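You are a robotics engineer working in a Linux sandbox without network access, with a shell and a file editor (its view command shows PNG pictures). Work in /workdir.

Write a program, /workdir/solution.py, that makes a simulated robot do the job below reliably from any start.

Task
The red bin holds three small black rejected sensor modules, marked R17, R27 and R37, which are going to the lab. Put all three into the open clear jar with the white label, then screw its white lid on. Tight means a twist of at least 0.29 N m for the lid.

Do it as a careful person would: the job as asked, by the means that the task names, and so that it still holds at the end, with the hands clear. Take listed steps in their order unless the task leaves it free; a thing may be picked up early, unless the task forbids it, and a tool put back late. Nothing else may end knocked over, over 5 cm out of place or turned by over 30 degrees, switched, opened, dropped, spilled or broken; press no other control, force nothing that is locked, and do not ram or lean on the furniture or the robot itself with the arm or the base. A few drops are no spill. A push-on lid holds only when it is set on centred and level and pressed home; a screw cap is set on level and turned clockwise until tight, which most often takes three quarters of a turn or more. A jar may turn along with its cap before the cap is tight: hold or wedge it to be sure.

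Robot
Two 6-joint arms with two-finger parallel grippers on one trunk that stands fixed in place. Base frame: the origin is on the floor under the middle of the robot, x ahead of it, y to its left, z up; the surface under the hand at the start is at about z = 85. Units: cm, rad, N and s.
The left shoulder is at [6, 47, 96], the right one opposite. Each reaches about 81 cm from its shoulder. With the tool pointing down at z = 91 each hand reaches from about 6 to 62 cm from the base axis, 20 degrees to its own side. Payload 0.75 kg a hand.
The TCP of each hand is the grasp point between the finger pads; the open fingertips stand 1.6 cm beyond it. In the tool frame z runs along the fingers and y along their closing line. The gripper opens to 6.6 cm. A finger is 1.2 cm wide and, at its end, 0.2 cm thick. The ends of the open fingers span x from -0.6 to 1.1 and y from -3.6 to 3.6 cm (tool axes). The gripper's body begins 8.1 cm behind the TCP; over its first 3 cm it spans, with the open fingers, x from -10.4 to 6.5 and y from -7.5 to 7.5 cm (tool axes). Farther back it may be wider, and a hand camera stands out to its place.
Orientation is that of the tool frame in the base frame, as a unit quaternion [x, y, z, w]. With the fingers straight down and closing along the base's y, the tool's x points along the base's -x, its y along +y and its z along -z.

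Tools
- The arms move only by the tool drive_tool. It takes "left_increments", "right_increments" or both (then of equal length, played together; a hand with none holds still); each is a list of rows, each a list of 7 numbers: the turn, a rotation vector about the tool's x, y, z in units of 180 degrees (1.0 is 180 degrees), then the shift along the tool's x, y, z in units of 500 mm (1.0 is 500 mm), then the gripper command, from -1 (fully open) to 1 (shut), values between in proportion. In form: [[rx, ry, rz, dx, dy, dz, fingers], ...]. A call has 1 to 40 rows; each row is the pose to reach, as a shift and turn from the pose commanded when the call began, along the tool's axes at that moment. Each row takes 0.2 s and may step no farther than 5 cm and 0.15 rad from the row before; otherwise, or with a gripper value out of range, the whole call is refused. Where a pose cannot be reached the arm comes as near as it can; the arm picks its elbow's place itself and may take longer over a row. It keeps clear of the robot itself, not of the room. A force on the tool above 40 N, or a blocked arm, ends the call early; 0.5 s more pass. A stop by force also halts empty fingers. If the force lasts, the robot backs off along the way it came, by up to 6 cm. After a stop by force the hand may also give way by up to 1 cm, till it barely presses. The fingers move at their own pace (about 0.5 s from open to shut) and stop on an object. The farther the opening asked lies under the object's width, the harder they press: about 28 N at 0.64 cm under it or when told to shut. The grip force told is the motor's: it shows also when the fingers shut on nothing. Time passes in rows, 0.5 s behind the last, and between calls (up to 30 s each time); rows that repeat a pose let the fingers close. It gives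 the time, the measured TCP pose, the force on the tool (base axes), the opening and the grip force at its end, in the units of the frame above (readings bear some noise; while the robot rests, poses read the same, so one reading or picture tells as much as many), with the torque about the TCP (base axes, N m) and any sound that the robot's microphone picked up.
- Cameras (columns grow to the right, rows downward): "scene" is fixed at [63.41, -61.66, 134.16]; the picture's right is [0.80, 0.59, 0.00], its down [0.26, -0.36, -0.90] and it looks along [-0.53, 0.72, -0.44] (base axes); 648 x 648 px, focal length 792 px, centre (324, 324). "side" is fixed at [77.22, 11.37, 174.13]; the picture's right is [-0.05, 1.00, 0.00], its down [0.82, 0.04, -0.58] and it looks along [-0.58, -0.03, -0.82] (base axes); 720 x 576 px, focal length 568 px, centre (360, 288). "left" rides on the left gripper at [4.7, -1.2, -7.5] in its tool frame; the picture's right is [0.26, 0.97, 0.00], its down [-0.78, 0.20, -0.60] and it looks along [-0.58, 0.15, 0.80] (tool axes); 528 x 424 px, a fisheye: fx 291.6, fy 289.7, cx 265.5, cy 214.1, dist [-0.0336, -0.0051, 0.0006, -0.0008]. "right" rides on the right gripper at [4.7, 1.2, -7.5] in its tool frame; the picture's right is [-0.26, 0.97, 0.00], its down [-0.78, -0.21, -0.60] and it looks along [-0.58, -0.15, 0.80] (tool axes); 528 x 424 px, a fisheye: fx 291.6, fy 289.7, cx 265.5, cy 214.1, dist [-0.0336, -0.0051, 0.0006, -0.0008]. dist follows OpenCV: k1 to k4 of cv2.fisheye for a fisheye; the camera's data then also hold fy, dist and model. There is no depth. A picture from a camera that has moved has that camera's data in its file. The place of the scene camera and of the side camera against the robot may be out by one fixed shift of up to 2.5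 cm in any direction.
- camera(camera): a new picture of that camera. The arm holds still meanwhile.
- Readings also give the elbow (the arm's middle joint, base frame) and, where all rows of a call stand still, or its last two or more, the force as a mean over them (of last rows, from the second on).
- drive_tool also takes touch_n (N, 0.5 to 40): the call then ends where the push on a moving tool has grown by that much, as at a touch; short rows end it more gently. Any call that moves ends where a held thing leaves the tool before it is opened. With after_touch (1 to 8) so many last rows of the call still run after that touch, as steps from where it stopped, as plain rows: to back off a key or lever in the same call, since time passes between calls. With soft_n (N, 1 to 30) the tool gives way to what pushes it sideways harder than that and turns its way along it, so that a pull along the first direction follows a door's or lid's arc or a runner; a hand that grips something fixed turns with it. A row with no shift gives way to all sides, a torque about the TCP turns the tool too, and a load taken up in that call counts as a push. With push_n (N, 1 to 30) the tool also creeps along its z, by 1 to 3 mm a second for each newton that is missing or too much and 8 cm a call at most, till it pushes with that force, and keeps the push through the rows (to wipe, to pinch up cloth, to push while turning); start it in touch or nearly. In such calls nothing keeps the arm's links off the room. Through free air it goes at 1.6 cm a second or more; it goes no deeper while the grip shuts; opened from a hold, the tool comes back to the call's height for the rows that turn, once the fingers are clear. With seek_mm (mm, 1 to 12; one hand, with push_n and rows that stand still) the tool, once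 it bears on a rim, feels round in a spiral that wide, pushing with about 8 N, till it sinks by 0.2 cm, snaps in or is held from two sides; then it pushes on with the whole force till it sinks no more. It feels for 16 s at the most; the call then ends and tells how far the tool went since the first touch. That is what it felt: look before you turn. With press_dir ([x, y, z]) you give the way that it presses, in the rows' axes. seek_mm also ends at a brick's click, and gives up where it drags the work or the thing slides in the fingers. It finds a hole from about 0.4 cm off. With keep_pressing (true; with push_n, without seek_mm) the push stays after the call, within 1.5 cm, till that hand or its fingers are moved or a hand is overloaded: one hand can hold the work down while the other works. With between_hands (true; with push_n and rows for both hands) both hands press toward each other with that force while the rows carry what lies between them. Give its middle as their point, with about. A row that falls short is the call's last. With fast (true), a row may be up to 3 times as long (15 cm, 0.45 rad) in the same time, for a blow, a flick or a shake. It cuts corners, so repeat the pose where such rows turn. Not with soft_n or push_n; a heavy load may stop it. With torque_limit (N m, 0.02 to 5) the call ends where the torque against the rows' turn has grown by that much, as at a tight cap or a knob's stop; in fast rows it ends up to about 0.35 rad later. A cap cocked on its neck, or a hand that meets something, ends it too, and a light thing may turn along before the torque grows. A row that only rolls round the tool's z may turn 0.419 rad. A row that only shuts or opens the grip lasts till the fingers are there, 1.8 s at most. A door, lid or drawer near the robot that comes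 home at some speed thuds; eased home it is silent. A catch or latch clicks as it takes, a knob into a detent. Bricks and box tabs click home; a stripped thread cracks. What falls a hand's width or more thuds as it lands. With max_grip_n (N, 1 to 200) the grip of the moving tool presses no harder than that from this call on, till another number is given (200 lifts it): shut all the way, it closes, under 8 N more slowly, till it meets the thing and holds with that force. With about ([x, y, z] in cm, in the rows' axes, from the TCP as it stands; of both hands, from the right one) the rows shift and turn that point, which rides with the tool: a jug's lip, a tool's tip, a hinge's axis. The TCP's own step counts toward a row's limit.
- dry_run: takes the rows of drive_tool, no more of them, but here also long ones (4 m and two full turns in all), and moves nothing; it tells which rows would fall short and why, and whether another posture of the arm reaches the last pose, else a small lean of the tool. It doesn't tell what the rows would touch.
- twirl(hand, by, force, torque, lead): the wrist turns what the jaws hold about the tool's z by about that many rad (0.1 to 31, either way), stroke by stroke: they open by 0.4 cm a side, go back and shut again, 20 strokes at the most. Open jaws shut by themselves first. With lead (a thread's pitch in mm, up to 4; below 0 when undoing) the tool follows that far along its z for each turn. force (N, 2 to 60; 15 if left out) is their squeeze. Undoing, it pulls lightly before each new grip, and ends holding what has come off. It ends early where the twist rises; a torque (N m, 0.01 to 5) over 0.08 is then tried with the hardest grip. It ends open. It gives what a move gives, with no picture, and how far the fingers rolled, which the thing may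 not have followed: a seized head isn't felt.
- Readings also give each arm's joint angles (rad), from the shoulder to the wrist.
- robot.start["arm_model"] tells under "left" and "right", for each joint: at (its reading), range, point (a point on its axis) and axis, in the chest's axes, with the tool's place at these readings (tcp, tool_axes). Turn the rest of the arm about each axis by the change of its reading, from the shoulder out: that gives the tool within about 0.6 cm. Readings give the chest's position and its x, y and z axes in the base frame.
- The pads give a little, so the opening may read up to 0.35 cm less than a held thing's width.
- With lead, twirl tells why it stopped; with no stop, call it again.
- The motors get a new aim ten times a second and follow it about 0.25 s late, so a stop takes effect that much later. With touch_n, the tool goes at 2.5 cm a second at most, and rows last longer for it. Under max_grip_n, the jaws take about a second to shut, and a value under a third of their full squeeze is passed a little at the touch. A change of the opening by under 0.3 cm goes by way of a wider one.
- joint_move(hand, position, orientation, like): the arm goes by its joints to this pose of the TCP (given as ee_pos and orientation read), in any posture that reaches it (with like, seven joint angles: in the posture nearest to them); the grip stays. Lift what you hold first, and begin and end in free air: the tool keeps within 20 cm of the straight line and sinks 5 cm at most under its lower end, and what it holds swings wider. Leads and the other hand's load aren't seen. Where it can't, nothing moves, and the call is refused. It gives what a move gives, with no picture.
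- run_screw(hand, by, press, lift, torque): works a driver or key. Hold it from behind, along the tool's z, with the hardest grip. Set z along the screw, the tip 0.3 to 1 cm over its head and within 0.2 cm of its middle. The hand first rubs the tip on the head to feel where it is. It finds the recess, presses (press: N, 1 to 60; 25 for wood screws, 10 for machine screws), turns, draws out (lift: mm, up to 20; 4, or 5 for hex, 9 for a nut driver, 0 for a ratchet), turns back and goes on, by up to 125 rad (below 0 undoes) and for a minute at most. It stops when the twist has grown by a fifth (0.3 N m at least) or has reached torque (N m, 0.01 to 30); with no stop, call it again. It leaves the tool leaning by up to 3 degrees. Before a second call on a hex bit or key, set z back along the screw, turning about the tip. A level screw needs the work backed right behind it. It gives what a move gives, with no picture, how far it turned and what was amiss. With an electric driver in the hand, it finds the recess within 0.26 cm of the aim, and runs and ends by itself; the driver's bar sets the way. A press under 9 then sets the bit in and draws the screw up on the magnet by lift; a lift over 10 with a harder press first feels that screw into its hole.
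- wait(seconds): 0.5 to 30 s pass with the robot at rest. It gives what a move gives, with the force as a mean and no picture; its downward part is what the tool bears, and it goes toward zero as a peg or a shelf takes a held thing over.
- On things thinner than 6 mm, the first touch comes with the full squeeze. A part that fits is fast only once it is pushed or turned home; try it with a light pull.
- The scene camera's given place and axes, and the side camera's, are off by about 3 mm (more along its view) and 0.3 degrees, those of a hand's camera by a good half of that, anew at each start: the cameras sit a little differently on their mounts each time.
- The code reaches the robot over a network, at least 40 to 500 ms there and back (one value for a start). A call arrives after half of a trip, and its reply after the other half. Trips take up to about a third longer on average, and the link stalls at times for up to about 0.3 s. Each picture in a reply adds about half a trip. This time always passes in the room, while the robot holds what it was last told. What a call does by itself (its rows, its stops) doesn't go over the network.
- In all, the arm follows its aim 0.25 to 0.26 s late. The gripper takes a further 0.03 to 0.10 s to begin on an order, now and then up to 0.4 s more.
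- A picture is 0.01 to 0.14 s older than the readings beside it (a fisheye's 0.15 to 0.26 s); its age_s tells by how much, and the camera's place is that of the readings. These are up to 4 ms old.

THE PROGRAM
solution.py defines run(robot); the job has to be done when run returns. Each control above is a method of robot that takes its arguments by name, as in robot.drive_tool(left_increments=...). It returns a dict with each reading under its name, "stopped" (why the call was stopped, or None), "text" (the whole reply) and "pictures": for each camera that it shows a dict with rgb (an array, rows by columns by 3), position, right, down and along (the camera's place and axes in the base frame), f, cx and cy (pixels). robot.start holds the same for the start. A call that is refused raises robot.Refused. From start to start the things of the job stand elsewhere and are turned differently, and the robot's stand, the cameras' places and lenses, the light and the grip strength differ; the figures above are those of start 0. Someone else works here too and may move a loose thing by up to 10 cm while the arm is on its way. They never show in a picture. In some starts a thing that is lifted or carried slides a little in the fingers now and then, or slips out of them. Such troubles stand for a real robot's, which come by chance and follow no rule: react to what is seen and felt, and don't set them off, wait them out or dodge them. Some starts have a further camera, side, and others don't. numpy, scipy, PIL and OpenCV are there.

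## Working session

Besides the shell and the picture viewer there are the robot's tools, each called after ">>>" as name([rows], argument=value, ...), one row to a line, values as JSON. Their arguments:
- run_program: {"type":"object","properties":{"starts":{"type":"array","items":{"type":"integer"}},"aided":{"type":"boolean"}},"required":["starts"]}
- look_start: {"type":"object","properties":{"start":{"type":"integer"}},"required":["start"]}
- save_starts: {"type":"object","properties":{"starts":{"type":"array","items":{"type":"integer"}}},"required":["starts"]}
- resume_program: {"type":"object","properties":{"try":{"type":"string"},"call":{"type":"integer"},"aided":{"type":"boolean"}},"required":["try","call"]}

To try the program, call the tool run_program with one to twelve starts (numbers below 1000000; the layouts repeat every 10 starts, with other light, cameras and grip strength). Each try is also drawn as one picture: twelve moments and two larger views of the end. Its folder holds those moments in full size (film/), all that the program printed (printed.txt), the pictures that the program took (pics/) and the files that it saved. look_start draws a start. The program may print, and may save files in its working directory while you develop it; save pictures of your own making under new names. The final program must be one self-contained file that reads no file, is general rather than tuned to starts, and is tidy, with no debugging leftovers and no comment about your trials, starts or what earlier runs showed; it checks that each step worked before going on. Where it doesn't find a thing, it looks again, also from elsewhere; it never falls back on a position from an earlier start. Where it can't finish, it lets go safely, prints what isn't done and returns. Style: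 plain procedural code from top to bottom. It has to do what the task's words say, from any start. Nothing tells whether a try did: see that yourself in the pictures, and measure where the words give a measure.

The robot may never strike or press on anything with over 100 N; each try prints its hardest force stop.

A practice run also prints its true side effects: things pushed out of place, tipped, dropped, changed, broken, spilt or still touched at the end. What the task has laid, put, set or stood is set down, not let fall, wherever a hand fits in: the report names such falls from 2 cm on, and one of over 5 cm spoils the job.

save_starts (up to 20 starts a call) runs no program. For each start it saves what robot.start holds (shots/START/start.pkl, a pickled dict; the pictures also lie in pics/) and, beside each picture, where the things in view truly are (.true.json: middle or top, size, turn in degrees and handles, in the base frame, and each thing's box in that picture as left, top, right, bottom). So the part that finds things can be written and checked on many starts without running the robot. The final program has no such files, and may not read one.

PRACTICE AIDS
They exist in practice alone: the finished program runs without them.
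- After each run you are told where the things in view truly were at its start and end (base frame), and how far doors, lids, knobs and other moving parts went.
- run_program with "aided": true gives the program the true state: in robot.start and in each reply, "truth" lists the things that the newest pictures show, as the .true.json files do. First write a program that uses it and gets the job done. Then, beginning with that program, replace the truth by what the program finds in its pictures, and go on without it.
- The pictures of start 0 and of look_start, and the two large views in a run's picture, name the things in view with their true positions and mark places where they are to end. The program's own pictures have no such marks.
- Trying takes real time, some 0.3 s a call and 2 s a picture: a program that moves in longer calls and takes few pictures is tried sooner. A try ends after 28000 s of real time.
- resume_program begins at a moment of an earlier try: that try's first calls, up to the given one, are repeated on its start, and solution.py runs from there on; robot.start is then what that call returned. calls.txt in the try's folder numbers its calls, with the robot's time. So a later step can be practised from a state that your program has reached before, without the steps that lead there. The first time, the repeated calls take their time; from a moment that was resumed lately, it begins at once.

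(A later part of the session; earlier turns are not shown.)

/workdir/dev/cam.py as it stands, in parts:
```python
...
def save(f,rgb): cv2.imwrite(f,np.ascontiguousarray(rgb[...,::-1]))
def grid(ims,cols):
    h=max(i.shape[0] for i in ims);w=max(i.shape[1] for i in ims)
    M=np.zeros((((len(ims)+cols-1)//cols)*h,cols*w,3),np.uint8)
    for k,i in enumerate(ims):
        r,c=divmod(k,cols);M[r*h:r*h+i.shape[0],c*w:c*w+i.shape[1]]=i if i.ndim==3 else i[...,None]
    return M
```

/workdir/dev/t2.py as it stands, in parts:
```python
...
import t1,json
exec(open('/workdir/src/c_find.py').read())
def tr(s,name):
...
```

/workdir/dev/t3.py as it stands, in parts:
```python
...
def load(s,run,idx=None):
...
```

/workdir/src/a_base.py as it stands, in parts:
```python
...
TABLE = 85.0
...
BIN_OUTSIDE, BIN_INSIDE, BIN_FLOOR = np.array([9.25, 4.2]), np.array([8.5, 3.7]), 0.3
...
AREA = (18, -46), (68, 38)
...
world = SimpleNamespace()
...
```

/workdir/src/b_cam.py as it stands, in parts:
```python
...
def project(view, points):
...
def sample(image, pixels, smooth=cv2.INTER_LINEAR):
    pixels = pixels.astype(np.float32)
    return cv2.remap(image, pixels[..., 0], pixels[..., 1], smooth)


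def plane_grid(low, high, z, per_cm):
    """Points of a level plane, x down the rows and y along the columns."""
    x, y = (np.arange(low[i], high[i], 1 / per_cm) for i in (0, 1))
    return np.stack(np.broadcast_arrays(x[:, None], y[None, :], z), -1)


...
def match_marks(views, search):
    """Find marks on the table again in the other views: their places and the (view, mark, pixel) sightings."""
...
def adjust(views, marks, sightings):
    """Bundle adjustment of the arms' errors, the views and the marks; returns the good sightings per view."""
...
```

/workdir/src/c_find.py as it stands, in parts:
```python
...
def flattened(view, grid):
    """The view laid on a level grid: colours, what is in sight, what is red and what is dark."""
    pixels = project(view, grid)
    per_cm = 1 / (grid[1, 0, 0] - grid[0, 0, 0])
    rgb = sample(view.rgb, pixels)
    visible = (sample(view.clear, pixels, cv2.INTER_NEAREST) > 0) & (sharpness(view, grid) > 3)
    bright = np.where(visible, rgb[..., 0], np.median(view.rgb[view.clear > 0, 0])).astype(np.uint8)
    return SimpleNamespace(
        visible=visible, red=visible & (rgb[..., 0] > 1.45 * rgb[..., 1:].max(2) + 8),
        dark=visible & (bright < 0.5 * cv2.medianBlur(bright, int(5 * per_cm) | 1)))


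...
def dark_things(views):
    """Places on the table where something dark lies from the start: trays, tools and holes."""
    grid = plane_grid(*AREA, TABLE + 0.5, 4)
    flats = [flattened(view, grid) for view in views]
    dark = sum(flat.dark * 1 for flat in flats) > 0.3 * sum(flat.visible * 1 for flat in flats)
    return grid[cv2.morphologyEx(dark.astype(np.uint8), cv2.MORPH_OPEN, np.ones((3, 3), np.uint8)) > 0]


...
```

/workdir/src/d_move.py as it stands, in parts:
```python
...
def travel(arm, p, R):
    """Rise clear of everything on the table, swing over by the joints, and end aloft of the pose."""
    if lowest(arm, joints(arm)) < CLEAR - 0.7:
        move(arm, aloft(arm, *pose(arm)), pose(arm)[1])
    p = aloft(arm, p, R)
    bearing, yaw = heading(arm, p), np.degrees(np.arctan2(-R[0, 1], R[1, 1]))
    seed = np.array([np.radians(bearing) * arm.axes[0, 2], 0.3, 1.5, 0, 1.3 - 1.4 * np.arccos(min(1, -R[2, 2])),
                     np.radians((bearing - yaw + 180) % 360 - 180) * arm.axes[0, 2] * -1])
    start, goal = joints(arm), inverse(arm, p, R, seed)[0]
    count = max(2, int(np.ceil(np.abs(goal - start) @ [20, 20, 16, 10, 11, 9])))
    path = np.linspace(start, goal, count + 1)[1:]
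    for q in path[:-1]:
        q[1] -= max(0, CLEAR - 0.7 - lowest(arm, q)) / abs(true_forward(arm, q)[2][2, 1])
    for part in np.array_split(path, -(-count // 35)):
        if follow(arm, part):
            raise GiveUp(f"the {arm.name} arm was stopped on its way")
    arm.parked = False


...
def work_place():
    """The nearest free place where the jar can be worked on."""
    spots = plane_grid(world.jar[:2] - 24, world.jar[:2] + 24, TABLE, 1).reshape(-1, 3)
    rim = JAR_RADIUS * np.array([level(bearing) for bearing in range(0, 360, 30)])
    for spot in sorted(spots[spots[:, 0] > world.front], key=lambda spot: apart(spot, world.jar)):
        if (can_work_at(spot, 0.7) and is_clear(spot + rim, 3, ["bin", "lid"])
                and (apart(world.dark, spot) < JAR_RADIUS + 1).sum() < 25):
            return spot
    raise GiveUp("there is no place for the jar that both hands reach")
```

```bash
cd /workdir && cat src/e_job.py dev/dbg.py dev/mk dev/t4.py dev/lg.py
```

```text
# ---------------------------------------------------------------- looking about

# Hand poses (x, y, z, yaw, tilt) that show the table, in postures that differ enough to measure the arms.
SURVEY = {
    "right": [(30, -34, 106, 20, 0), (40, -25, 104, 75, 0), (30, -13, 106, 10, 0), (40, -13, 104, 45, 15),
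              (33, -19, 102, 45, 40)],
    "left": [(32, 22, 106, -20, 0), (42, 14, 103, 5, 8), (34, 6, 104, -75, 10), (34, -3, 103, -58, 40),
             (29, 6, 103, -58, 62)],
}


def photograph(arm, count=5, offset=(0, 0, 0)):
    """Views of the table from the first survey poses of an arm."""
    park(other(arm))
    fingers(arm, OPEN)
    views = []
    for *place, yaw, tilt in SURVEY[arm.name][:count]:
        travel(arm, np.add(place, offset), aim(yaw, tilt))
        views.append(look(arm))
    return views


def survey():
    """Measure how the arms truly stand, and find the bin, the jar and the lid."""
    views = [make_view(world.robot.start["pictures"]["scene"])]
    for offset in ((0, 0, 0), (-3, 0, 3)):
        views += photograph(world.right, offset=offset) + photograph(world.left, offset=offset)
        for search in (4, 2, 1):
            sightings = adjust(views, *match_marks(views, search))
        measured = all(sum(count > 25 for view, count in zip(views, sightings) if view.arm is arm) >= 3
                       for arm in (world.left, world.right))
        world.bin, world.dark = find_bin(views), dark_things(views)
        if measured and world.bin:
            break
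    else:
        raise GiveUp("the red bin was not found" if measured else "the table shows too few marks to measure the arms")
    world.jar = world.home = search_circle("jar", RING, views)
    world.lid = search_circle("lid", LYING_LID, views, avoid=world.jar)
    world.front = min(world.jar[0], world.lid[0], world.bin.place[0] - BIN_OUTSIDE[1]) - 2


def search_circle(name, circle, views=(), avoid=None):
    """Find the jar or the lid in these views, else in new ones from one hand and then from both."""
    place = find_circle(views, circle, avoid) if views else None
    views = []
    for arm in (world.right, world.left):
        if place is None:
            views += photograph(arm, 4)
            place = find_circle(views, circle, avoid)
    if place is None:
        raise GiveUp(f"the {name} was not found")
    return place


def search_jar():
    """Find the jar anew. Where someone else has put it is where it belongs from then on."""
    place = search_circle("jar", world.jar_mark)
    if apart(place, world.jar) > 2:
        world.home = place
    world.jar = place


def jar_seen(arm):
    """Look for the jar on its known place, and correct that place."""
    place = refind_circle(look(arm), world.jar_mark, world.jar)
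    if place is not None:
        world.jar = place
    return place is not None


def look_down(arm, place, height):
    """Bring a hand's camera about this high over a place, with the place in the part of the picture that is free."""
    park(other(arm))
    bearing = heading(arm, place)
    for tilt in range(0, 50, 5):
        R = aim(bearing, tilt)
        p = place + height * UP - R @ [4.7, 0, -7.5] - height * np.tan(np.radians(tilt + 8)) * level(bearing)
        if stretch(arm, p, R) < EASY:
            break
    travel(arm, p, R)
    return look(arm)


# ---------------------------------------------------------------- the jar

def carry_jar(goal):
    """Take the jar by its top with the right hand and stand it on the goal; False if it was not there."""
    arm, height = world.right, (JAR_HEIGHT - 0.65) * UP
    park(world.left)
    farther = max(world.jar, goal, key=lambda place: apart(place, arm.points[1]))
    bearing = heading(arm, farther)
    R = plan_grasp(arm, farther + height, OPEN, [(bearing, 0)], [(tilt, 0) for tilt in range(0, 60, 5)], [], 0)
    if R is None:
        raise GiveUp("the jar is out of reach")
    to_tcp = height - R @ PAD
    fingers(arm, OPEN)
    travel(arm, world.jar + to_tcp - 4.5 * R[:, 2], R)
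    for back in (4.5, 2.5):
        move(arm, world.jar + to_tcp - back * R[:, 2], R, within=0.3)
        if not jar_seen(arm):
            return False
    move(arm, world.jar + to_tcp, R, step=0.7, within=0.2)
    if fingers(arm, 0, 15) > 3.8:
        rim = JAR_RADIUS * np.array([level(bearing) for bearing in range(0, 360, 30)])
        way = np.vstack([place + rim + 1.5 * UP for place in np.linspace(world.jar, goal, 12)])
        lift = next(lift for lift in (1.5, 2.7, 6.5) if lift > 6 or is_clear(way + (lift - 1.5) * UP, 0.3, ["bin", "lid"]))
        try:
            for place in (world.jar + lift * UP, goal + lift * UP, goal + 0.5 * UP):
                move(arm, place + to_tcp, R, step=1)
            touch_down(arm, goal + to_tcp + 0.2 * UP, R)
            move(arm, pose(arm)[0], R)
        except Slipped:
            pass
        world.jar = np.r_[(pose(arm)[0] - to_tcp)[:2], TABLE]
    fingers(arm, OPEN)
    move(arm, pose(arm)[0] - 4.5 * R[:, 2], R, step=1)
    return jar_seen(arm)


def bring_jar_near():
    """See that the jar stands where both hands can work on it."""
    for _ in range(6):
        if can_work_at(world.jar):
            return
        if not carry_jar(work_place()):
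            search_jar()
    raise GiveUp("the jar could not be brought within reach of both hands")


def put_jar_back():
    for _ in range(5):
        gap = apart(world.jar, world.home)
        if gap < 2.5:
            return
        if not carry_jar(world.home + (world.jar - world.home) / gap):
            search_jar()
    raise GiveUp("the jar could not be put back on its place")


# ---------------------------------------------------------------- the modules

def modules_in_bin():
    """Look into the bin with the left hand, and follow the bin if it has been moved."""
    fingers(world.left, OPEN)
    view = look_down(world.left, world.bin.place, 24)
    flat = flattened(view, world.bin.place + plane_grid(-BIN_INSIDE, BIN_INSIDE, 2.5, 4) @ world.bin.axes.T)
    if flat.red.sum() < 0.75 * flat.visible.sum():
        world.bin = find_bin(photograph(world.left, 4)) or world.bin
        view = look_down(world.left, world.bin.place, 24)
    return [module for module in find_modules(view, world.bin.place, 12) if in_bin(module.place, BIN_INSIDE)]


def stray_module():
    """Search the table for a module that has fallen or been moved; one that two views agree on, or None."""
    sightings = []
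    for arm in (world.left, world.right):
        for view in photograph(arm, 4):
            for module in find_modules(view, (world.bin.place + world.jar) / 2, 32):
                if any(apart(module.place, earlier.place) < 0.7 for earlier in sightings):
                    return module
                sightings.append(module)
    return None


def plan_module_grasp(arm, module, opening):
    """Tool axes for taking a module across its breadth, or None."""
    yaws = [(module.bearing + flip + skew, abs(skew) / 12) for flip in (0, 180) for skew in (0, -12, 12, -24, 24)]
    leans = [(tilt, sideways) for tilt in range(-30, 46, 5) for sideways in range(-20, 21, 5)]
    point = module.place + MODULE_HEIGHT / 2 * UP
    return plan_grasp(arm, point, opening, yaws, leans, ["bin", "jar", "lid"], 0.3)


def pick_module(arm, module):
    """Take a module from the bin's floor or the table; False if it is not in the fingers afterwards."""
    opening = 3.0
    R = plan_module_grasp(arm, module, opening)
    if R is None:
        return False
    park(other(arm))
    fingers(arm, OPEN)
    travel(arm, module.place - R @ PAD - 11 * R[:, 2], R)
    for back, slack in ((None, 1.5), (4.0, 0.8)):
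        if back:
            fingers(arm, opening)
            move(arm, module.place - R @ PAD - back * R[:, 2], R, step=1.5, within=0.25)
        seen = find_modules(look(arm), module.place, 6)
        if not seen or apart(seen[0].place, module.place) > slack:
            return False
        module = seen[0]
    tips = np.vstack([finger_corners(opening, side)[:4] for side in (-1, 1)])
    p = np.r_[(module.place - R @ PAD)[:2], module.place[2] - (tips @ R[2]).min()]
    move(arm, p - 1.4 * R[:, 2], R, step=1, within=0.12)
    floor = touch_down(arm, p, R)
    if floor < p[2] + 0.55:
        move(arm, np.r_[p[:2], floor + 0.12], R)
        fingers(arm, 0, 14)
    held = arm.grip > 0.99 and 0.5 < width(arm) < 2.4
    if not held:
        fingers(arm, opening)
    move(arm, pose(arm)[0] + 1.0 * UP - 6 * R[:, 2], R, step=1)
    return held


def set_module_down(arm, place):
    """Lay the held module on the bin's floor or the table."""
    opening = width(arm) + 0.8
    R = plan_module_grasp(arm, SimpleNamespace(place=place, bearing=np.degrees(np.arctan2(*world.bin.axes[1::-1, 1]))), opening)
    p = place + MODULE_HEIGHT / 2 * UP - R @ PAD
    travel(arm, p - 11 * R[:, 2], R)
    move(arm, p - 1.2 * R[:, 2], R, step=1.5)
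    touch_down(arm, p, R)
    fingers(arm, opening)
    move(arm, p - 7 * R[:, 2], R, step=1)


def drop_pose(arm):
    """The lowest pose in which the fingers, a little opened, bring a module into the jar's mouth."""
    bearing, points = heading(arm, world.jar), hand_points(width(arm) + 0.7) - PAD
    for tilt in range(0, 70, 5):
        R = aim(bearing, tilt)
        if stretch(arm, world.jar + 12 * UP - R @ PAD, R) < EASY:
            for height in np.arange(JAR_HEIGHT - 0.4, JAR_HEIGHT + 3, 0.1):
                if is_clear(world.jar + height * UP + points @ R.T, 0.3, ["mouth"]):
                    return world.jar + height * UP - R @ PAD, R
    return None


def put_in_jar(arm):
    """Let the held module go in the jar's mouth; False if the jar is not where it was."""
    p, R = drop_pose(arm)
    travel(arm, p, R)
    if not jar_seen(arm):
        return False
    p, R = drop_pose(arm)
    move(arm, p + 1.8 * UP, R, within=0.15)
    if not jar_seen(arm):
        return False
    move(arm, drop_pose(arm)[0], R, step=0.5)
    if width(arm) < 0.4:
        raise Slipped
    fingers(arm, width(arm) + 0.7)
    world.reading = world.robot.wait(seconds=0.8)
    move(arm, p + 3.5 * UP, R, step=0.8)
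    return True


def fill_jar():
    """Put the modules into the jar one by one."""
    arm = world.left
    for _ in range(4 * MODULES):
        if world.modules_in == MODULES:
            break
        bring_jar_near()
        seen = modules_in_bin()
        module = seen[0] if seen else stray_module()
        if module is None:
            break
        try:
            if not pick_module(arm, module):
                continue
            if put_in_jar(arm):
                world.modules_in += 1
            else:
                set_module_down(arm, module.place)
                search_jar()
        except Slipped:
            fingers(arm, 3)
    if world.modules_in < MODULES:
        raise GiveUp(f"only {world.modules_in} of the {MODULES} modules could be put into the jar")


# ---------------------------------------------------------------- the lid

def watch_jar():
    """Look at the jar with the right hand, from its own side."""
    bearing = heading(world.right, world.jar)
    travel(world.right, world.jar - 9 * level(bearing) + 17 * UP, aim(bearing, 5))
    return jar_seen(world.right)


def hold_jar():
    """Grip the jar from the side with the left hand; False if it was not there."""
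    arm = world.left
    fingers(arm, OPEN)
    p, R, inward = hold_pose(world.jar)
    travel(arm, p - 8 * inward, R)
    if not watch_jar():
        return False
    p, R, inward = hold_pose(world.jar)
    move(arm, p - 8 * inward, R, step=1.5)
    there = jar_seen(world.right)
    if there:
        move(arm, p - 4.8 * inward, R, within=0.15)
        there = jar_seen(arm)
    if there:
        p, R, inward = hold_pose(world.jar)
        move(arm, p, R, step=0.7)
        world.holding = there = fingers(arm, 0) > 4.6
    if not there:
        release_jar()
    return there


def release_jar():
    arm = world.left
    fingers(arm, OPEN)
    p, R = pose(arm)
    move(arm, p - 7 * np.cross(UP, -R[:, 1]) + 0.3 * UP, R, step=0.8)
    world.holding = False
    park(arm)


def pick_lid():
    """Take the lid with the fingers straight down; the tool-frame place of its open side, or None."""
    arm = world.right
    middle = world.lid + 0.7 * UP
    yaws = [(yaw, abs((yaw - heading(world.left, world.jar) + 180) % 360 - 180) / 60) for yaw in range(-180, 180, 15)]
    R = plan_grasp(arm, middle, OPEN, yaws, [(0, 0)], ["bin", "jar", "holder"], 0.5)
    if R is None:
        raise GiveUp("the lid lies where it cannot be taken")
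    to_tcp = 1.6 * UP - R @ [0.2, 0, 0]
    fingers(arm, OPEN)
    travel(arm, world.lid, R)
    for height in (None, 2.3):
        if height:
            move(arm, world.lid + to_tcp + height * UP, R, within=0.2)
        place = refind_circle(look(arm), LYING_LID, world.lid)
        if place is None:
            return None
        world.lid = place
    move(arm, world.lid + to_tcp + 1.8 * UP, R, within=0.12)
    table = touch_down(arm, world.lid + to_tcp, R) - 1.6
    if table > TABLE + 0.7:
        return None
    move(arm, np.r_[(world.lid + to_tcp)[:2], table + 1.8], R, within=0.12)
    if fingers(arm, 0) < 4.6:
        fingers(arm, OPEN)
        return None
    depth = pose(arm)[0][2] - table
    move(arm, pose(arm)[0] + 1.2 * UP, R, step=0.6)
    return np.array([0.2, 0, depth])


def seat_lid(mouth):
    """Set the held lid over the neck. It goes on tilted, which centres it, and is then levelled and pressed home."""
    arm, bearing = world.right, heading(world.left, world.jar)
    R = aim(bearing)
    low_side = -R[:, 1]
    tilted = turn(np.cross(UP, low_side) * np.radians(12)) @ R

    def lid_at(aside, height, axes):
        return world.jar + (JAR_HEIGHT + height) * UP + aside * low_side - axes @ mouth, axes

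    travel(arm, lid_at(0, 2, R)[0] + 3.5 * level(bearing), R)
    for _ in range(5):
        move(arm, lid_at(0, 2, R)[0] + 3.5 * level(bearing), R, within=0.25)
        view, (p, axes) = look(arm), pose(arm)
        top = p + axes @ (mouth - [0, 0, LID_HEIGHT])
        centre, contrast = fit_circle([view], top, LYING_LID, 0.8, axes)
        centre = view.p + (centre - view.p) * ((top - view.p) @ axes[:, 2]) / ((centre - view.p) @ axes[:, 2])
        mouth = np.r_[((centre - p) @ axes)[:2], mouth[2]]
        if contrast < 0.25 or not jar_seen(arm):
            return False
        move(arm, *lid_at(0.7, 0.9, R), within=0.12)
        rim = touch_down(arm, *lid_at(0.7, 0, R))
        move(arm, *lid_at(0.7, 0.9, R), step=0.5)
        sunk = rim - lid_at(0, 0, R)[0][2]
        move(arm, *lid_at(0.6, 0.8 + sunk, tilted), within=0.1)
        trace(arm, [(*lid_at(0.6, sunk - 0.5, tilted), 7), (*lid_at(-0.9, sunk - 0.55, tilted), 10),
                    (*lid_at(-0.6, sunk - 0.7, R), 12), (*lid_at(-0.1, sunk - 1.2, R), 4)], lean=True)
        if pose(arm)[0][2] < rim - 0.45:
            move(arm, pose(arm)[0] - 0.4 * UP, R, lean=True)
            return True
        move(arm, pose(arm)[0] + 1.5 * UP, R, step=0.5)
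    return False


def twist():
    """The clockwise twist that the right wrist reads."""
    return world.reading["right_ft_torque"][2]


def screw_lid():
    """Turn the seated lid clockwise in short strokes, regripping between them; returns the twist reached."""
    arm, bearing = world.right, heading(world.left, world.jar)
    step, idle, turned, since_rise, reached = np.radians(7), [], 0.0, 0.0, 0.0
    for stroke in range(10):
        for _ in range(10 if stroke else 5):
            turned += nudge(arm, np.r_[np.zeros(5), step])[5]
            if turned < np.pi / 2:
                idle.append(twist())
            now = twist() - np.median(idle)
            reached = max(reached, now)
            since_rise = since_rise + step if now > TIGHT else 0
            if turned > np.pi / 2 and (now > SNUG or since_rise > 3.5 * step):
                return reached
        fingers(arm, OPEN)
        R = aim(bearing + 35)
        for _ in range(2):
            move(arm, world.jar + (JAR_HEIGHT + 0.95) * UP - R @ [0.2, 0, 0], R, within=0.15)
            place = refind_circle(look(arm), SCREWED_LID, world.jar)
            if place is None:
                raise GiveUp("the lid came off the jar")
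            world.jar = place
        if fingers(arm, 0) < 4.6:
            raise GiveUp("the lid could not be gripped again")
    return reached


def close_jar():
    """Hold the jar, fetch the lid, set it on and screw it tight."""
    for _ in range(6):
        if not world.holding:
            bring_jar_near()
            if not hold_jar():
                search_jar()
                continue
        try:
            mouth = pick_lid()
            if mouth is not None:
                if not seat_lid(mouth):
                    raise GiveUp("the lid would not go on")
                break
        except Slipped:
            fingers(world.right, OPEN)
        release_jar()
        world.lid = search_circle("lid", LYING_LID, avoid=world.jar)
    else:
        raise GiveUp("the lid could not be set on the jar")
    world.jar_mark = SCREWED_LID
    world.twist = screw_lid()
    fingers(world.right, OPEN)
    move(world.right, pose(world.right)[0] + 3.5 * UP, pose(world.right)[1], step=0.8)
    release_jar()
    if world.twist < TIGHT:
        raise GiveUp("the lid is on but did not get tight")


# ---------------------------------------------------------------- the job

def run(robot):
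    world.robot, world.reading = robot, robot.start
    world.left, world.right = make_arm(robot.start, "left"), make_arm(robot.start, "right")
    world.jar_mark, world.modules_in, world.holding = RING, 0, False
    try:
        survey()
        fill_jar()
        close_jar()
        put_jar_back()
        print(f"Done: {MODULES} modules are in the jar and its lid is on at {world.twist:.2f} N m.")
    except GiveUp as reason:
        print(f"Not done: {reason}.")
    park(world.left)
    park(world.right)

# ---- dev hooks
import pickle as _pk, traceback as _tb, functools as _ft
np.set_printoptions(suppress=True,precision=2,linewidth=200)
LOG=[]; TRACE=open('trace.txt','w'); DEPTH=[0]; STACK=[]
def note(*a): print(f"{world.reading['clock']:6.1f}",' '*DEPTH[0],*a,file=TRACE,flush=True)
_mv=make_view
def make_view(picture,arm=None):
    v=_mv(picture,arm); pic=dict(picture); pic['rgb']=cv2.imencode('.png',picture['rgb'])[1]
    LOG.append(dict(pic=pic,arm=arm.name if arm else None,reading={k:x for k,x in world.reading.items() if k not in('pictures','arm_model')},tag='/'.join(STACK),w={k:getattr(world,k,None) for k in('jar','lid','bin')})); note('view',len(LOG)-1,arm.name if arm else ''); return v
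def fmt(x):
    if isinstance(x,SimpleNamespace): return getattr(x,'name',None) or ('<'+' '.join(fmt(getattr(x,k)) for k in('place','bearing','height') if hasattr(x,k))+'>')
    if isinstance(x,np.ndarray): return 'R(%.0f,%.0f,%.0f)'%(np.degrees(np.arctan2(-x[0,1],x[1,1])),np.degrees(np.arccos(min(1,-x[2,2]))),np.degrees(np.arcsin(x[2,1]))) if x.shape==(3,3) else str(x) if x.size<13 else '..'
    if isinstance(x,(float,np.floating)): return '%.2f'%x
    if isinstance(x,(list,tuple)): return '['+' '.join(map(fmt,x))+']' if len(x)<5 else '[%d]'%len(x)
    return str(x)
def wrap(n,block):
    f=globals()[n]
    def g(*a,**k):
        if block: note(n,*map(fmt,a)); DEPTH[0]+=1; STACK.append(n)
        try: r=f(*a,**k)
        except Exception as e: note('!',n,type(e).__name__,e); raise
        finally:
            if block: DEPTH[0]-=1; STACK.pop()
        x=''
        if n in('move','trace','travel','touch_down'): x=('-> %s'%(pose(a[0])[0]-a[1] if n!='trace' else pose(a[0])[0]))
        if n=='nudge': x='T %s %s w %s'%(twist(),world.reading['left_ft_torque'][2],width(a[0])); a=()
        if n=='send':
            h=[l for l in world.reading['text'].split('\n') if not l.startswith(('left','right','chest','clock'))]
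            if h: note('** ',h)
        elif not block: note(n,*[fmt(i) for i in a if not isinstance(i,list)],'=',fmt(r),x)
        elif r is not None: note(n,'=',fmt(r))
        return r
    globals()[n]=g
for _n in BLOCKS:
    if _n in globals(): wrap(_n,True)
for _n in 'move travel fingers touch_down refind_circle fit_circle find_circle find_modules plan_grasp work_place nudge send find_bin adjust'.split(): wrap(_n,False)
_run=run
def run(robot):
    try: _run(robot)
    except Exception: _tb.print_exc()
    finally: _pk.dump(dict(log=LOG,start={k:x for k,x in robot.start.items() if k!='pictures'},err=[world.left.error,world.right.error],dark=getattr(world,'dark',None)),open('log.pkl','wb'))
#!/bin/bash
cd /workdir
if [ "$1" = final ]; then cat src/[a-z]_*.py > solution.py; else
(cat src/[a-z]_*.py; echo "BLOCKS='$(grep -ho '^def [a-z_]*' src/[e-z]_*.py | cut -c5- | grep -v -x -e run -e twist -e drop_pose -e jar_seen -e plan_module_grasp| tr '\n' ' ')'.split()"; cat dev/dbg.py; [ -n "$1" ] && cat dev/$1.py) > solution.py; fi
python -m pyflakes solution.py 2>/dev/null | head; python -c "import ast;ast.parse(open('solution.py').read())"
from lg import *
st=pickle.load(open('/workdir/shots/9/start.pkl','rb')); world.reading=st
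world.left,world.right=make_arm(st,'left'),make_arm(st,'right'); world.dark=np.zeros((0,3))
LAY=[((43.5,-12),(35,-29),(41.2,3)),((43.8,-17.2),(45,-29),(50.6,3)),((36.8,-18.1),(40,-29),(43,9.3)),((40.2,-7.2),(45,-24),(48,10.7)),((47.5,-14.4),(45,-24),(48,11.9)),((45.7,-14.4),(40,-24),(43,6.3)),((34.6,-5.5),(40,-19),(43,17.7)),((32.9,-9.1),(40,-19),(43,16.8)),((37.7,-12.8),(45,-24),(48,13.6)),((34.4,-3.6),(40,-19),(45.6,13))]
def ang(R): return '(%.0f,%.0f,%.0f)'%(np.degrees(np.arctan2(-R[0,1],R[1,1])),np.degrees(np.arccos(min(1,-R[2,2]))),np.degrees(np.arcsin(R[2,1]))) if R is not None else None
if __name__=='__main__':
  for i,(j,l,b) in enumerate(LAY):
    world.jar=np.r_[j,85.];world.lid=np.r_[l,85.];world.bin=SimpleNamespace(place=np.r_[b,85.],axes=turn(UP*np.pi/2)); world.front=min(j[0],l[0],b[0]-4.2)-2
    t=time.time(); ok=can_work_at(world.jar); w=world.jar if ok else work_place(); print(i,ok,w,round(apart(w,world.jar),1),end=' '); world.jar=w
    for dy in(-3.4,.6,4.6):
        m=SimpleNamespace(place=np.array([b[0],b[1]+dy,85.3]),bearing=0); R=plan_module_grasp(world.left,m,3.0); print(ang(R),None if R is None else round(stretch(world.left,m.place+.45*UP-R@PAD,R),1),end=' ')
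    world.reading=dict(st,left_gripper_width=1.45); p,R=drop_pose(world.left); print('drop',ang(R),(p+R@PAD)[2].round(2),round(time.time()-t,1))
import pickle,sys,time,json,glob
exec(''.join(open(f).read() for f in sorted(glob.glob('/workdir/src/[a-z]_*.py'))))
from cam import grid,save
np.set_printoptions(suppress=True,linewidth=200,precision=2)
def loadrun(run,final=True):
    d=pickle.load(open(glob.glob(f'/workdir/runs/{run}*/log.pkl')[0],'rb')); st=d['start']
    world.left,world.right=make_arm(st,'left'),make_arm(st,'right'); world.left.error,world.right.error=d['err']
    return d
def V(d,i):
    l=d['log'][i]; world.reading=l['reading']; pic=dict(l['pic']); pic['rgb']=cv2.imdecode(pic['rgb'],1) if pic['rgb'].ndim<3 else pic['rgb']; vars(world).update(l.get('w',{})); world.dark=d.get('dark'); v=make_view(pic,getattr(world,l['arm']) if l['arm'] else None); v.tag=l['tag']; return v
def ring(c,r,n=40,axes=np.eye(3)):
    a=np.linspace(0,2*np.pi,n,endpoint=False); return c+r*(np.cos(a)[:,None]*axes[:,0]+np.sin(a)[:,None]*axes[:,1])
def draw(v,curves,k=1,mask=False):
    im=v.rgb.copy()
    if mask: im[v.clear==0,2]=np.minimum(im[v.clear==0,2].astype(int)+60,255)
    im=cv2.resize(im,None,fx=k,fy=k,interpolation=cv2.INTER_CUBIC)
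    for C,col in zip(curves,[(0,255,0),(255,0,0),(0,100,255),(255,0,255)]*9):
        for p in (project(v,C)+.5)*k-.5: cv2.circle(im,(int(round(p[0])),int(round(p[1]))),1,col,-1)
    return im
```

View /workdir/start0/pics/000_side.png

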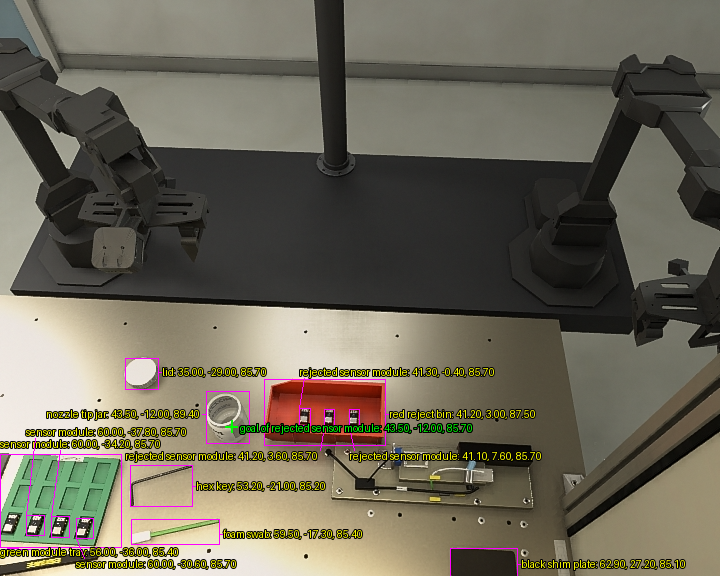

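View /workdir/start0/pics/000_scene.png

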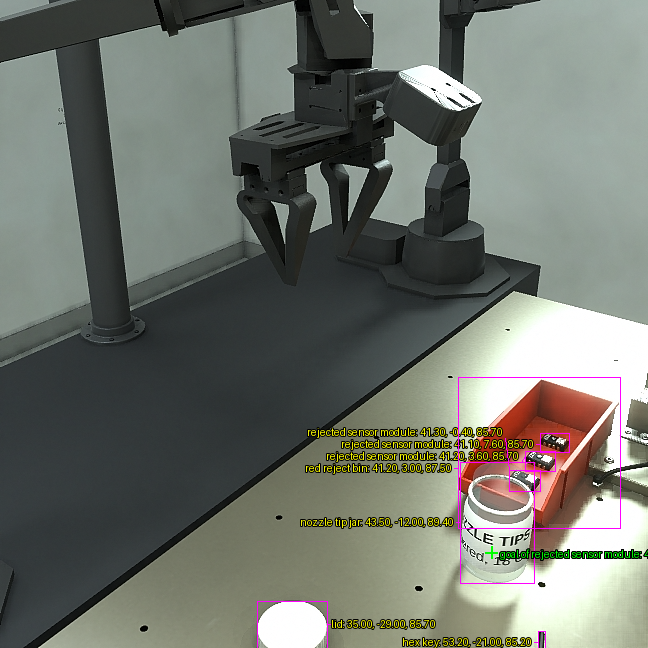

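```bash
cd /workdir && python - <<'E'
import pickle,numpy as np
st=pickle.load(open('shots/9/start.pkl','rb'))
np.set_printoptions(suppress=True,precision=3,linewidth=200)
for n in ('left','right'):
    m=st['arm_model'][n]
    for k,v in m.items(): print(n,k,np.array(v).tolist())
E
cat shots/0/pics/*scene.true.json 2>/dev/null | head -c 3000; ls shots/0 shots/0/pics runs
```

```text
left at [1.03987, 0.15167, 0.0, 1.16152, -0.00017, 1.84045, 1.03742]
left range [[-3.05433, 3.05433], [-1.81514, 1.22173], [0.0, 0.0], [0.03491, 3.10669], [-3.05433, 3.05433], [-1.8326, 2.19911], [-3.05433, 3.05433]]
left point [[6.0, 47.0, -4.8], [6.0, 47.0, 0.0], [6.0, 47.0, 0.0], [11.28, 38.02, 28.76], [21.07, 21.34, 33.85], [25.96, 13.0, 36.4], [25.9, 13.11, 25.93]]
left axis [[0.0, 0.0, -1.0], [0.8624, 0.5063, 0.0], [0.0, 0.0, 0.0], [0.8624, 0.5063, 0.0], [-0.4896, 0.8339, -0.2548], [0.8623, 0.5064, 0.0002], [0.0059, -0.0106, 0.9999]]
left slides [False, False, False, False, False, False, False]
left tcp [25.85, 13.21, 16.43]
left tool_axes [[-1.0, 0.0017, 0.0051], [0.0017, 0.9999, 0.0105], [-0.0051, 0.0106, -0.9999]]
right at [1.04598, 0.24557, 0.0, 1.02852, 0.00017, 1.87885, 1.04458]
right range [[-3.05433, 3.05433], [-1.81514, 1.22173], [0.0, 0.0], [0.03491, 3.10669], [-3.05433, 3.05433], [-1.8326, 2.19911], [-3.05433, 3.05433]]
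right point [[6.0, -47.0, -4.81], [6.0, -47.0, 0.0], [6.0, -47.0, 0.0], [12.55, -35.69, 27.65], [22.13, -19.14, 33.5], [26.92, -10.86, 36.43], [26.86, -10.96, 25.95]]
right axis [[0.0, 0.0, 1.0], [-0.8654, 0.501, 0.0], [0.0, 0.0, 0.0], [-0.8654, 0.501, 0.0], [0.4791, 0.8276, 0.2925], [-0.8655, 0.501, 0.0001], [-0.0058, -0.0097, -0.9999]]
right slides [False, False, False, False, False, False, False]
right tcp [26.81, -11.06, 16.45]
right tool_axes [[-1.0, -0.0007, 0.005], [-0.0008, 1.0, -0.0097], [-0.005, -0.0097, -0.9999]]
{"time_s": 0.0, "things": [{"name": "rejected sensor module", "centre": [41.1, 7.6, 85.7], "size": [1.5, 2.6, 0.9], "yaw": -90.0, "tilt": 0, "foot_top_z": [85.3, 86.2], "box": [540, 433, 569, 452]}, {"name": "nozzle tip jar", "centre": [43.5, -12.0, 89.4], "size": [5.6, 5.6, 8.8], "yaw": -2.0, "tilt": 0, "foot_top_z": [85.0, 93.8], "box": [460, 462, 534, 583]}, {"name": "rejected sensor module", "centre": [41.2, 3.6, 85.7], "size": [1.5, 2.6, 0.9], "yaw": -90.0, "tilt": 0, "foot_top_z": [85.3, 86.2], "box": [525, 451, 555, 471]}, {"name": "rejected sensor module", "centre": [41.3, -0.4, 85.7], "size": [1.5, 2.6, 0.9], "yaw": -90.0, "tilt": 0, "foot_top_z": [85.3, 86.2], "box": [509, 470, 540, 491]}, {"name": "lid", "centre": [35.0, -29.0, 85.7], "size": [5.2, 5.2, 1.5], "yaw": -90.0, "tilt": 0, "foot_top_z": [85.0, 86.5], "box": [257, 601, 327, 648]}, {"name": "hex key", "centre": [53.2, -21.0, 85.2], "size": [9.5, 3.6, 0.4], "yaw": -70.0, "tilt": 0, "foot_top_z": [85.0, 85.4], "handles": [[51.4, -20.6, 85.2]], "box": [538, 631, 545, 648]}, {"name": "red reject bin", "centre": [41.2, 3.0, 87.5], "size": [18.5, 8.4, 5.0], "yaw": -90.0, "tilt": 0, "foot_top_z": [85.0, 90.0], "box": [458, 377, 620, 528]}, {"name": "foam swab", "centre": [59.5, -17.3, 85.4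], "size": [12.6, 1.4, 0.8], "yaw": -75.0, "tilt": 1, "foot_top_z": [84.9, 85.8]}, {"name": "black shim plate", "centre": [62.9, 27.2, 85.1], "size": [9.2, 6.2, 0.3], "yaw": -90.0, "tilt": 0, "foot_top_z": [85.0, 85.3]}, {"name": "green module tray", "centre": [56.0, -36.0, 85.4], "size": [15.2, 12.6, 0.7], "yaw": -90.0, "tilt": 0, "foot_top_z": [85.0, 85.7]}, {"name": "sensor module", "centre": [60.0, -30.6, 85.7], "size": [1.5, 2.6, 0.9], "yaw": -90.0, "tilt": 0, "foot_top_z": [85.3, 86.2]}, {"name": "sensor module", "centre": [60.0, -34.2, 85.7], "size": [1.5, 2.6, 0.9], "yaw": -90.0, "tilt": 0, "foot_top_z": [85.3, 86.2]}, {"name": "sensor module", "centre": [60.0, -37.8, 85.7], "size": [1.5, 2.6, 0.9], "yaw": -90.0, "tilt": 0, "foot_top_z": [85.3, 86.2]}]}runs:
002_start0
003_start1
003_start3
003_start5
003_start6
003_start8
003_start9
004_start9
005_start9
006_start6
006_start9
007_start9
008_start9
009_start7
010_start7
011_start7
012_start17
013_start17
014_start17
015_start17
016_start17
017_start17
018_start17

shots/0:
pics
start.pkl

shots/0/pics:
000_left.json
000_left.png
000_left.true.json
000_right.json
000_right.png
000_right.true.json
000_scene.json
000_scene.png
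000_scene.true.json
000_side.json
000_side.png
000_side.true.json
```

```bash
cd /workdir && cat dev/t3.py | head -20; cat dev/cam.py | grep -A8 "def grid\|def save"; ls runs/003_start1 runs/012_start17
```

```text
from lg import *
def tr(s,name):
    out={}
    for cn in('side','scene','right','left'):
        for t in json.load(open(f'/workdir/shots/{s}/pics/000_{cn}.true.json'))['things']:
            if t['name']==name: out[tuple(t['centre'])]=t
    return [np.array(k) for k in out]
def load(s,run,idx=None):
    st=pickle.load(open(f'/workdir/shots/{s}/start.pkl','rb')); world.reading=st
    world.left,world.right=make_arm(st,'left'),make_arm(st,'right')
    views=[make_view(st['pictures']['scene'])]
    L=[l for l in pickle.load(open(run+'/log.pkl','rb')) if l['cam'] in('left','right')]
    for i,l in enumerate(L):
        if idx is None or i in idx:
            world.reading=l['last']; views.append(make_view(l['reply']['pictures'][l['cam']],getattr(world,l['cam'])))
    return views
for s in (1,3,5,6,8,9):
    VV=load(s,f'/workdir/runs/003_start{s}',(0,1,3,5,6,9,10,11,14,15))
    for search in (4,1.5): adjust(VV,*match_marks(VV,search))
    world.jar=find_circle(VV,RING); off=(world.jar-tr(s,'nozzle tip jar')[0])*[1,1,0]
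def save(f,rgb): cv2.imwrite(f,np.ascontiguousarray(rgb[...,::-1]))
def grid(ims,cols):
    h=max(i.shape[0] for i in ims);w=max(i.shape[1] for i in ims)
    M=np.zeros((((len(ims)+cols-1)//cols)*h,cols*w,3),np.uint8)
    for k,i in enumerate(ims):
        r,c=divmod(k,cols);M[r*h:r*h+i.shape[0],c*w:c*w+i.shape[1]]=i if i.ndim==3 else i[...,None]
    return M
runs/003_start1:
ba.txt
calls.txt
film
film.png
loc.pkl
log.pkl
pics
printed.txt
solution.py

runs/012_start17:
calls.txt
film
film.png
log.pkl
pics
printed.txt
solution.py
```

```bash
cd /workdir && python - <<'E'
import re
def sub(f,a,b):
    s=open(f).read(); assert s.count(a)==1,(f,a,s.count(a)); open(f,'w').write(s.replace(a,b))
sub('src/c_find.py','''    bright = np.where(visible, rgb[..., 0], np.median(view.rgb[view.clear > 0, 0])).astype(np.uint8)
    return SimpleNamespace(
        visible=visible, red=visible & (rgb[..., 0] > 1.45 * rgb[..., 1:].max(2) + 8),
        dark=visible & (bright < 0.5 * cv2.medianBlur(bright, int(5 * per_cm) | 1)))''',
'''    usual = np.percentile(view.rgb[view.clear > 0, 0], 70)
    bright = np.where(visible, rgb[..., 0], usual).astype(np.uint8)
    around = np.maximum(cv2.medianBlur(bright, int(5 * per_cm) | 1), 0.7 * usual)
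    return SimpleNamespace(visible=visible, dark=visible & (bright < 0.5 * around),
                           red=visible & (rgb[..., 0] > 1.45 * rgb[..., 1:].max(2) + 8))''')
sub('src/c_find.py','"""Places on the table where something dark lies from the start: trays, tools and holes."""','"""Places that are not bare table from the start: trays, tools, holes and what lies past the table\'s edge."""')
sub('src/d_move.py',"* arm.axes[0, 2] * -1])","* arm.axes[0, 2]])")
sub('src/d_move.py',"sorted(spots[spots[:, 0] > world.front], key","sorted(spots[spots[:, 0] > AREA[0][0] + 6], key")
sub('src/e_job.py',"    world.front = min(world.jar[0], world.lid[0], world.bin.place[0] - BIN_OUTSIDE[1]) - 2\n","")
E
cd dev && cat > t5.py <<'E'
from lg import *
exec(open('t3.py').read().split('for s in (1,3')[0])
ims=[]
for s in (1,3,5,6,8,9):
    VV=load(s,f'/workdir/runs/003_start{s}',(0,1,3,5,6,9,10,11,14,15))
    for search in (4,1.5): adjust(VV,*match_marks(VV,search))
    g=plane_grid(*AREA,TABLE+.5,4); fl=[flattened(v,g) for v in VV]
    seen=sum(f.visible*1 for f in fl); col=sum(sample(v.rgb,project(v,g))*f.visible[...,None].astype(float) for v,f in zip(VV,fl))/np.maximum(seen,1)[...,None]
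    D=dark_things(VV); im=col.astype(np.uint8); ij=np.round((D-g[0,0])[:,:2]*4).astype(int); im[ij[:,0],ij[:,1],2]=255; ims.append(cv2.resize(im,None,fx=1.5,fy=1.5))
save('m1.png',grid(ims,3))
E
python t5.py && python t4.py
```

```text
0 False [ 31.5 -12.   85. ] 12.0 (-1,14,-10) 55.1 (-0,10,0) 54.8 (0,7,5) 54.3 drop (-67,40,0) 94.2 0.4
1 False [ 39.8 -12.2  85. ] 6.4 (-15,25,-20) 57.6 (-2,22,-20) 55.7 None None drop (-60,50,0) 94.4 0.3
2 False [ 35.8 -14.1  85. ] 4.1 (-0,10,0) 54.1 (-0,0,0) 53.7 (-0,5,5) 52.2 drop (-64,50,0) 94.4 0.2
3 False [38.2 -9.2 85. ] 2.8 (-0,11,-5) 55.1 (-0,5,0) 55.0 (0,7,5) 53.6 drop (-60,40,0) 94.2 0.2
4 False [ 40.5 -11.4  85. ] 7.6 (-0,10,0) 55.6 (-0,5,0) 54.3 (-0,5,5) 54.3 drop (-59,50,0) 94.4 0.3
5 False [ 34.7 -14.4  85. ] 11.0 (-0,11,-5) 55.0 (-0,5,0) 54.6 (-0,5,5) 54.3 drop (-65,45,0) 94.3 0.3
6 True [34.6 -5.5 85. ] 0.0 (-0,0,0) 50.8 (-0,0,0) 48.3 (-0,5,5) 47.0 drop (-61,25,0) 94.0 0.2
7 True [32.9 -9.1 85. ] 0.0 (-0,0,0) 51.4 (-0,0,0) 48.8 (-0,5,5) 47.5 drop (-64,30,0) 94.0 0.2
8 True [ 37.7 -12.8  85. ] 0.0 (-0,10,0) 54.4 (-0,0,0) 54.6 (-0,5,5) 53.3 drop (-62,45,0) 94.3 0.3
9 False [32.4 -4.6 85. ] 2.2 (-0,5,0) 54.4 (-0,0,0) 53.2 (-0,5,5) 51.8 drop (-63,20,0) 93.9 0.3
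```

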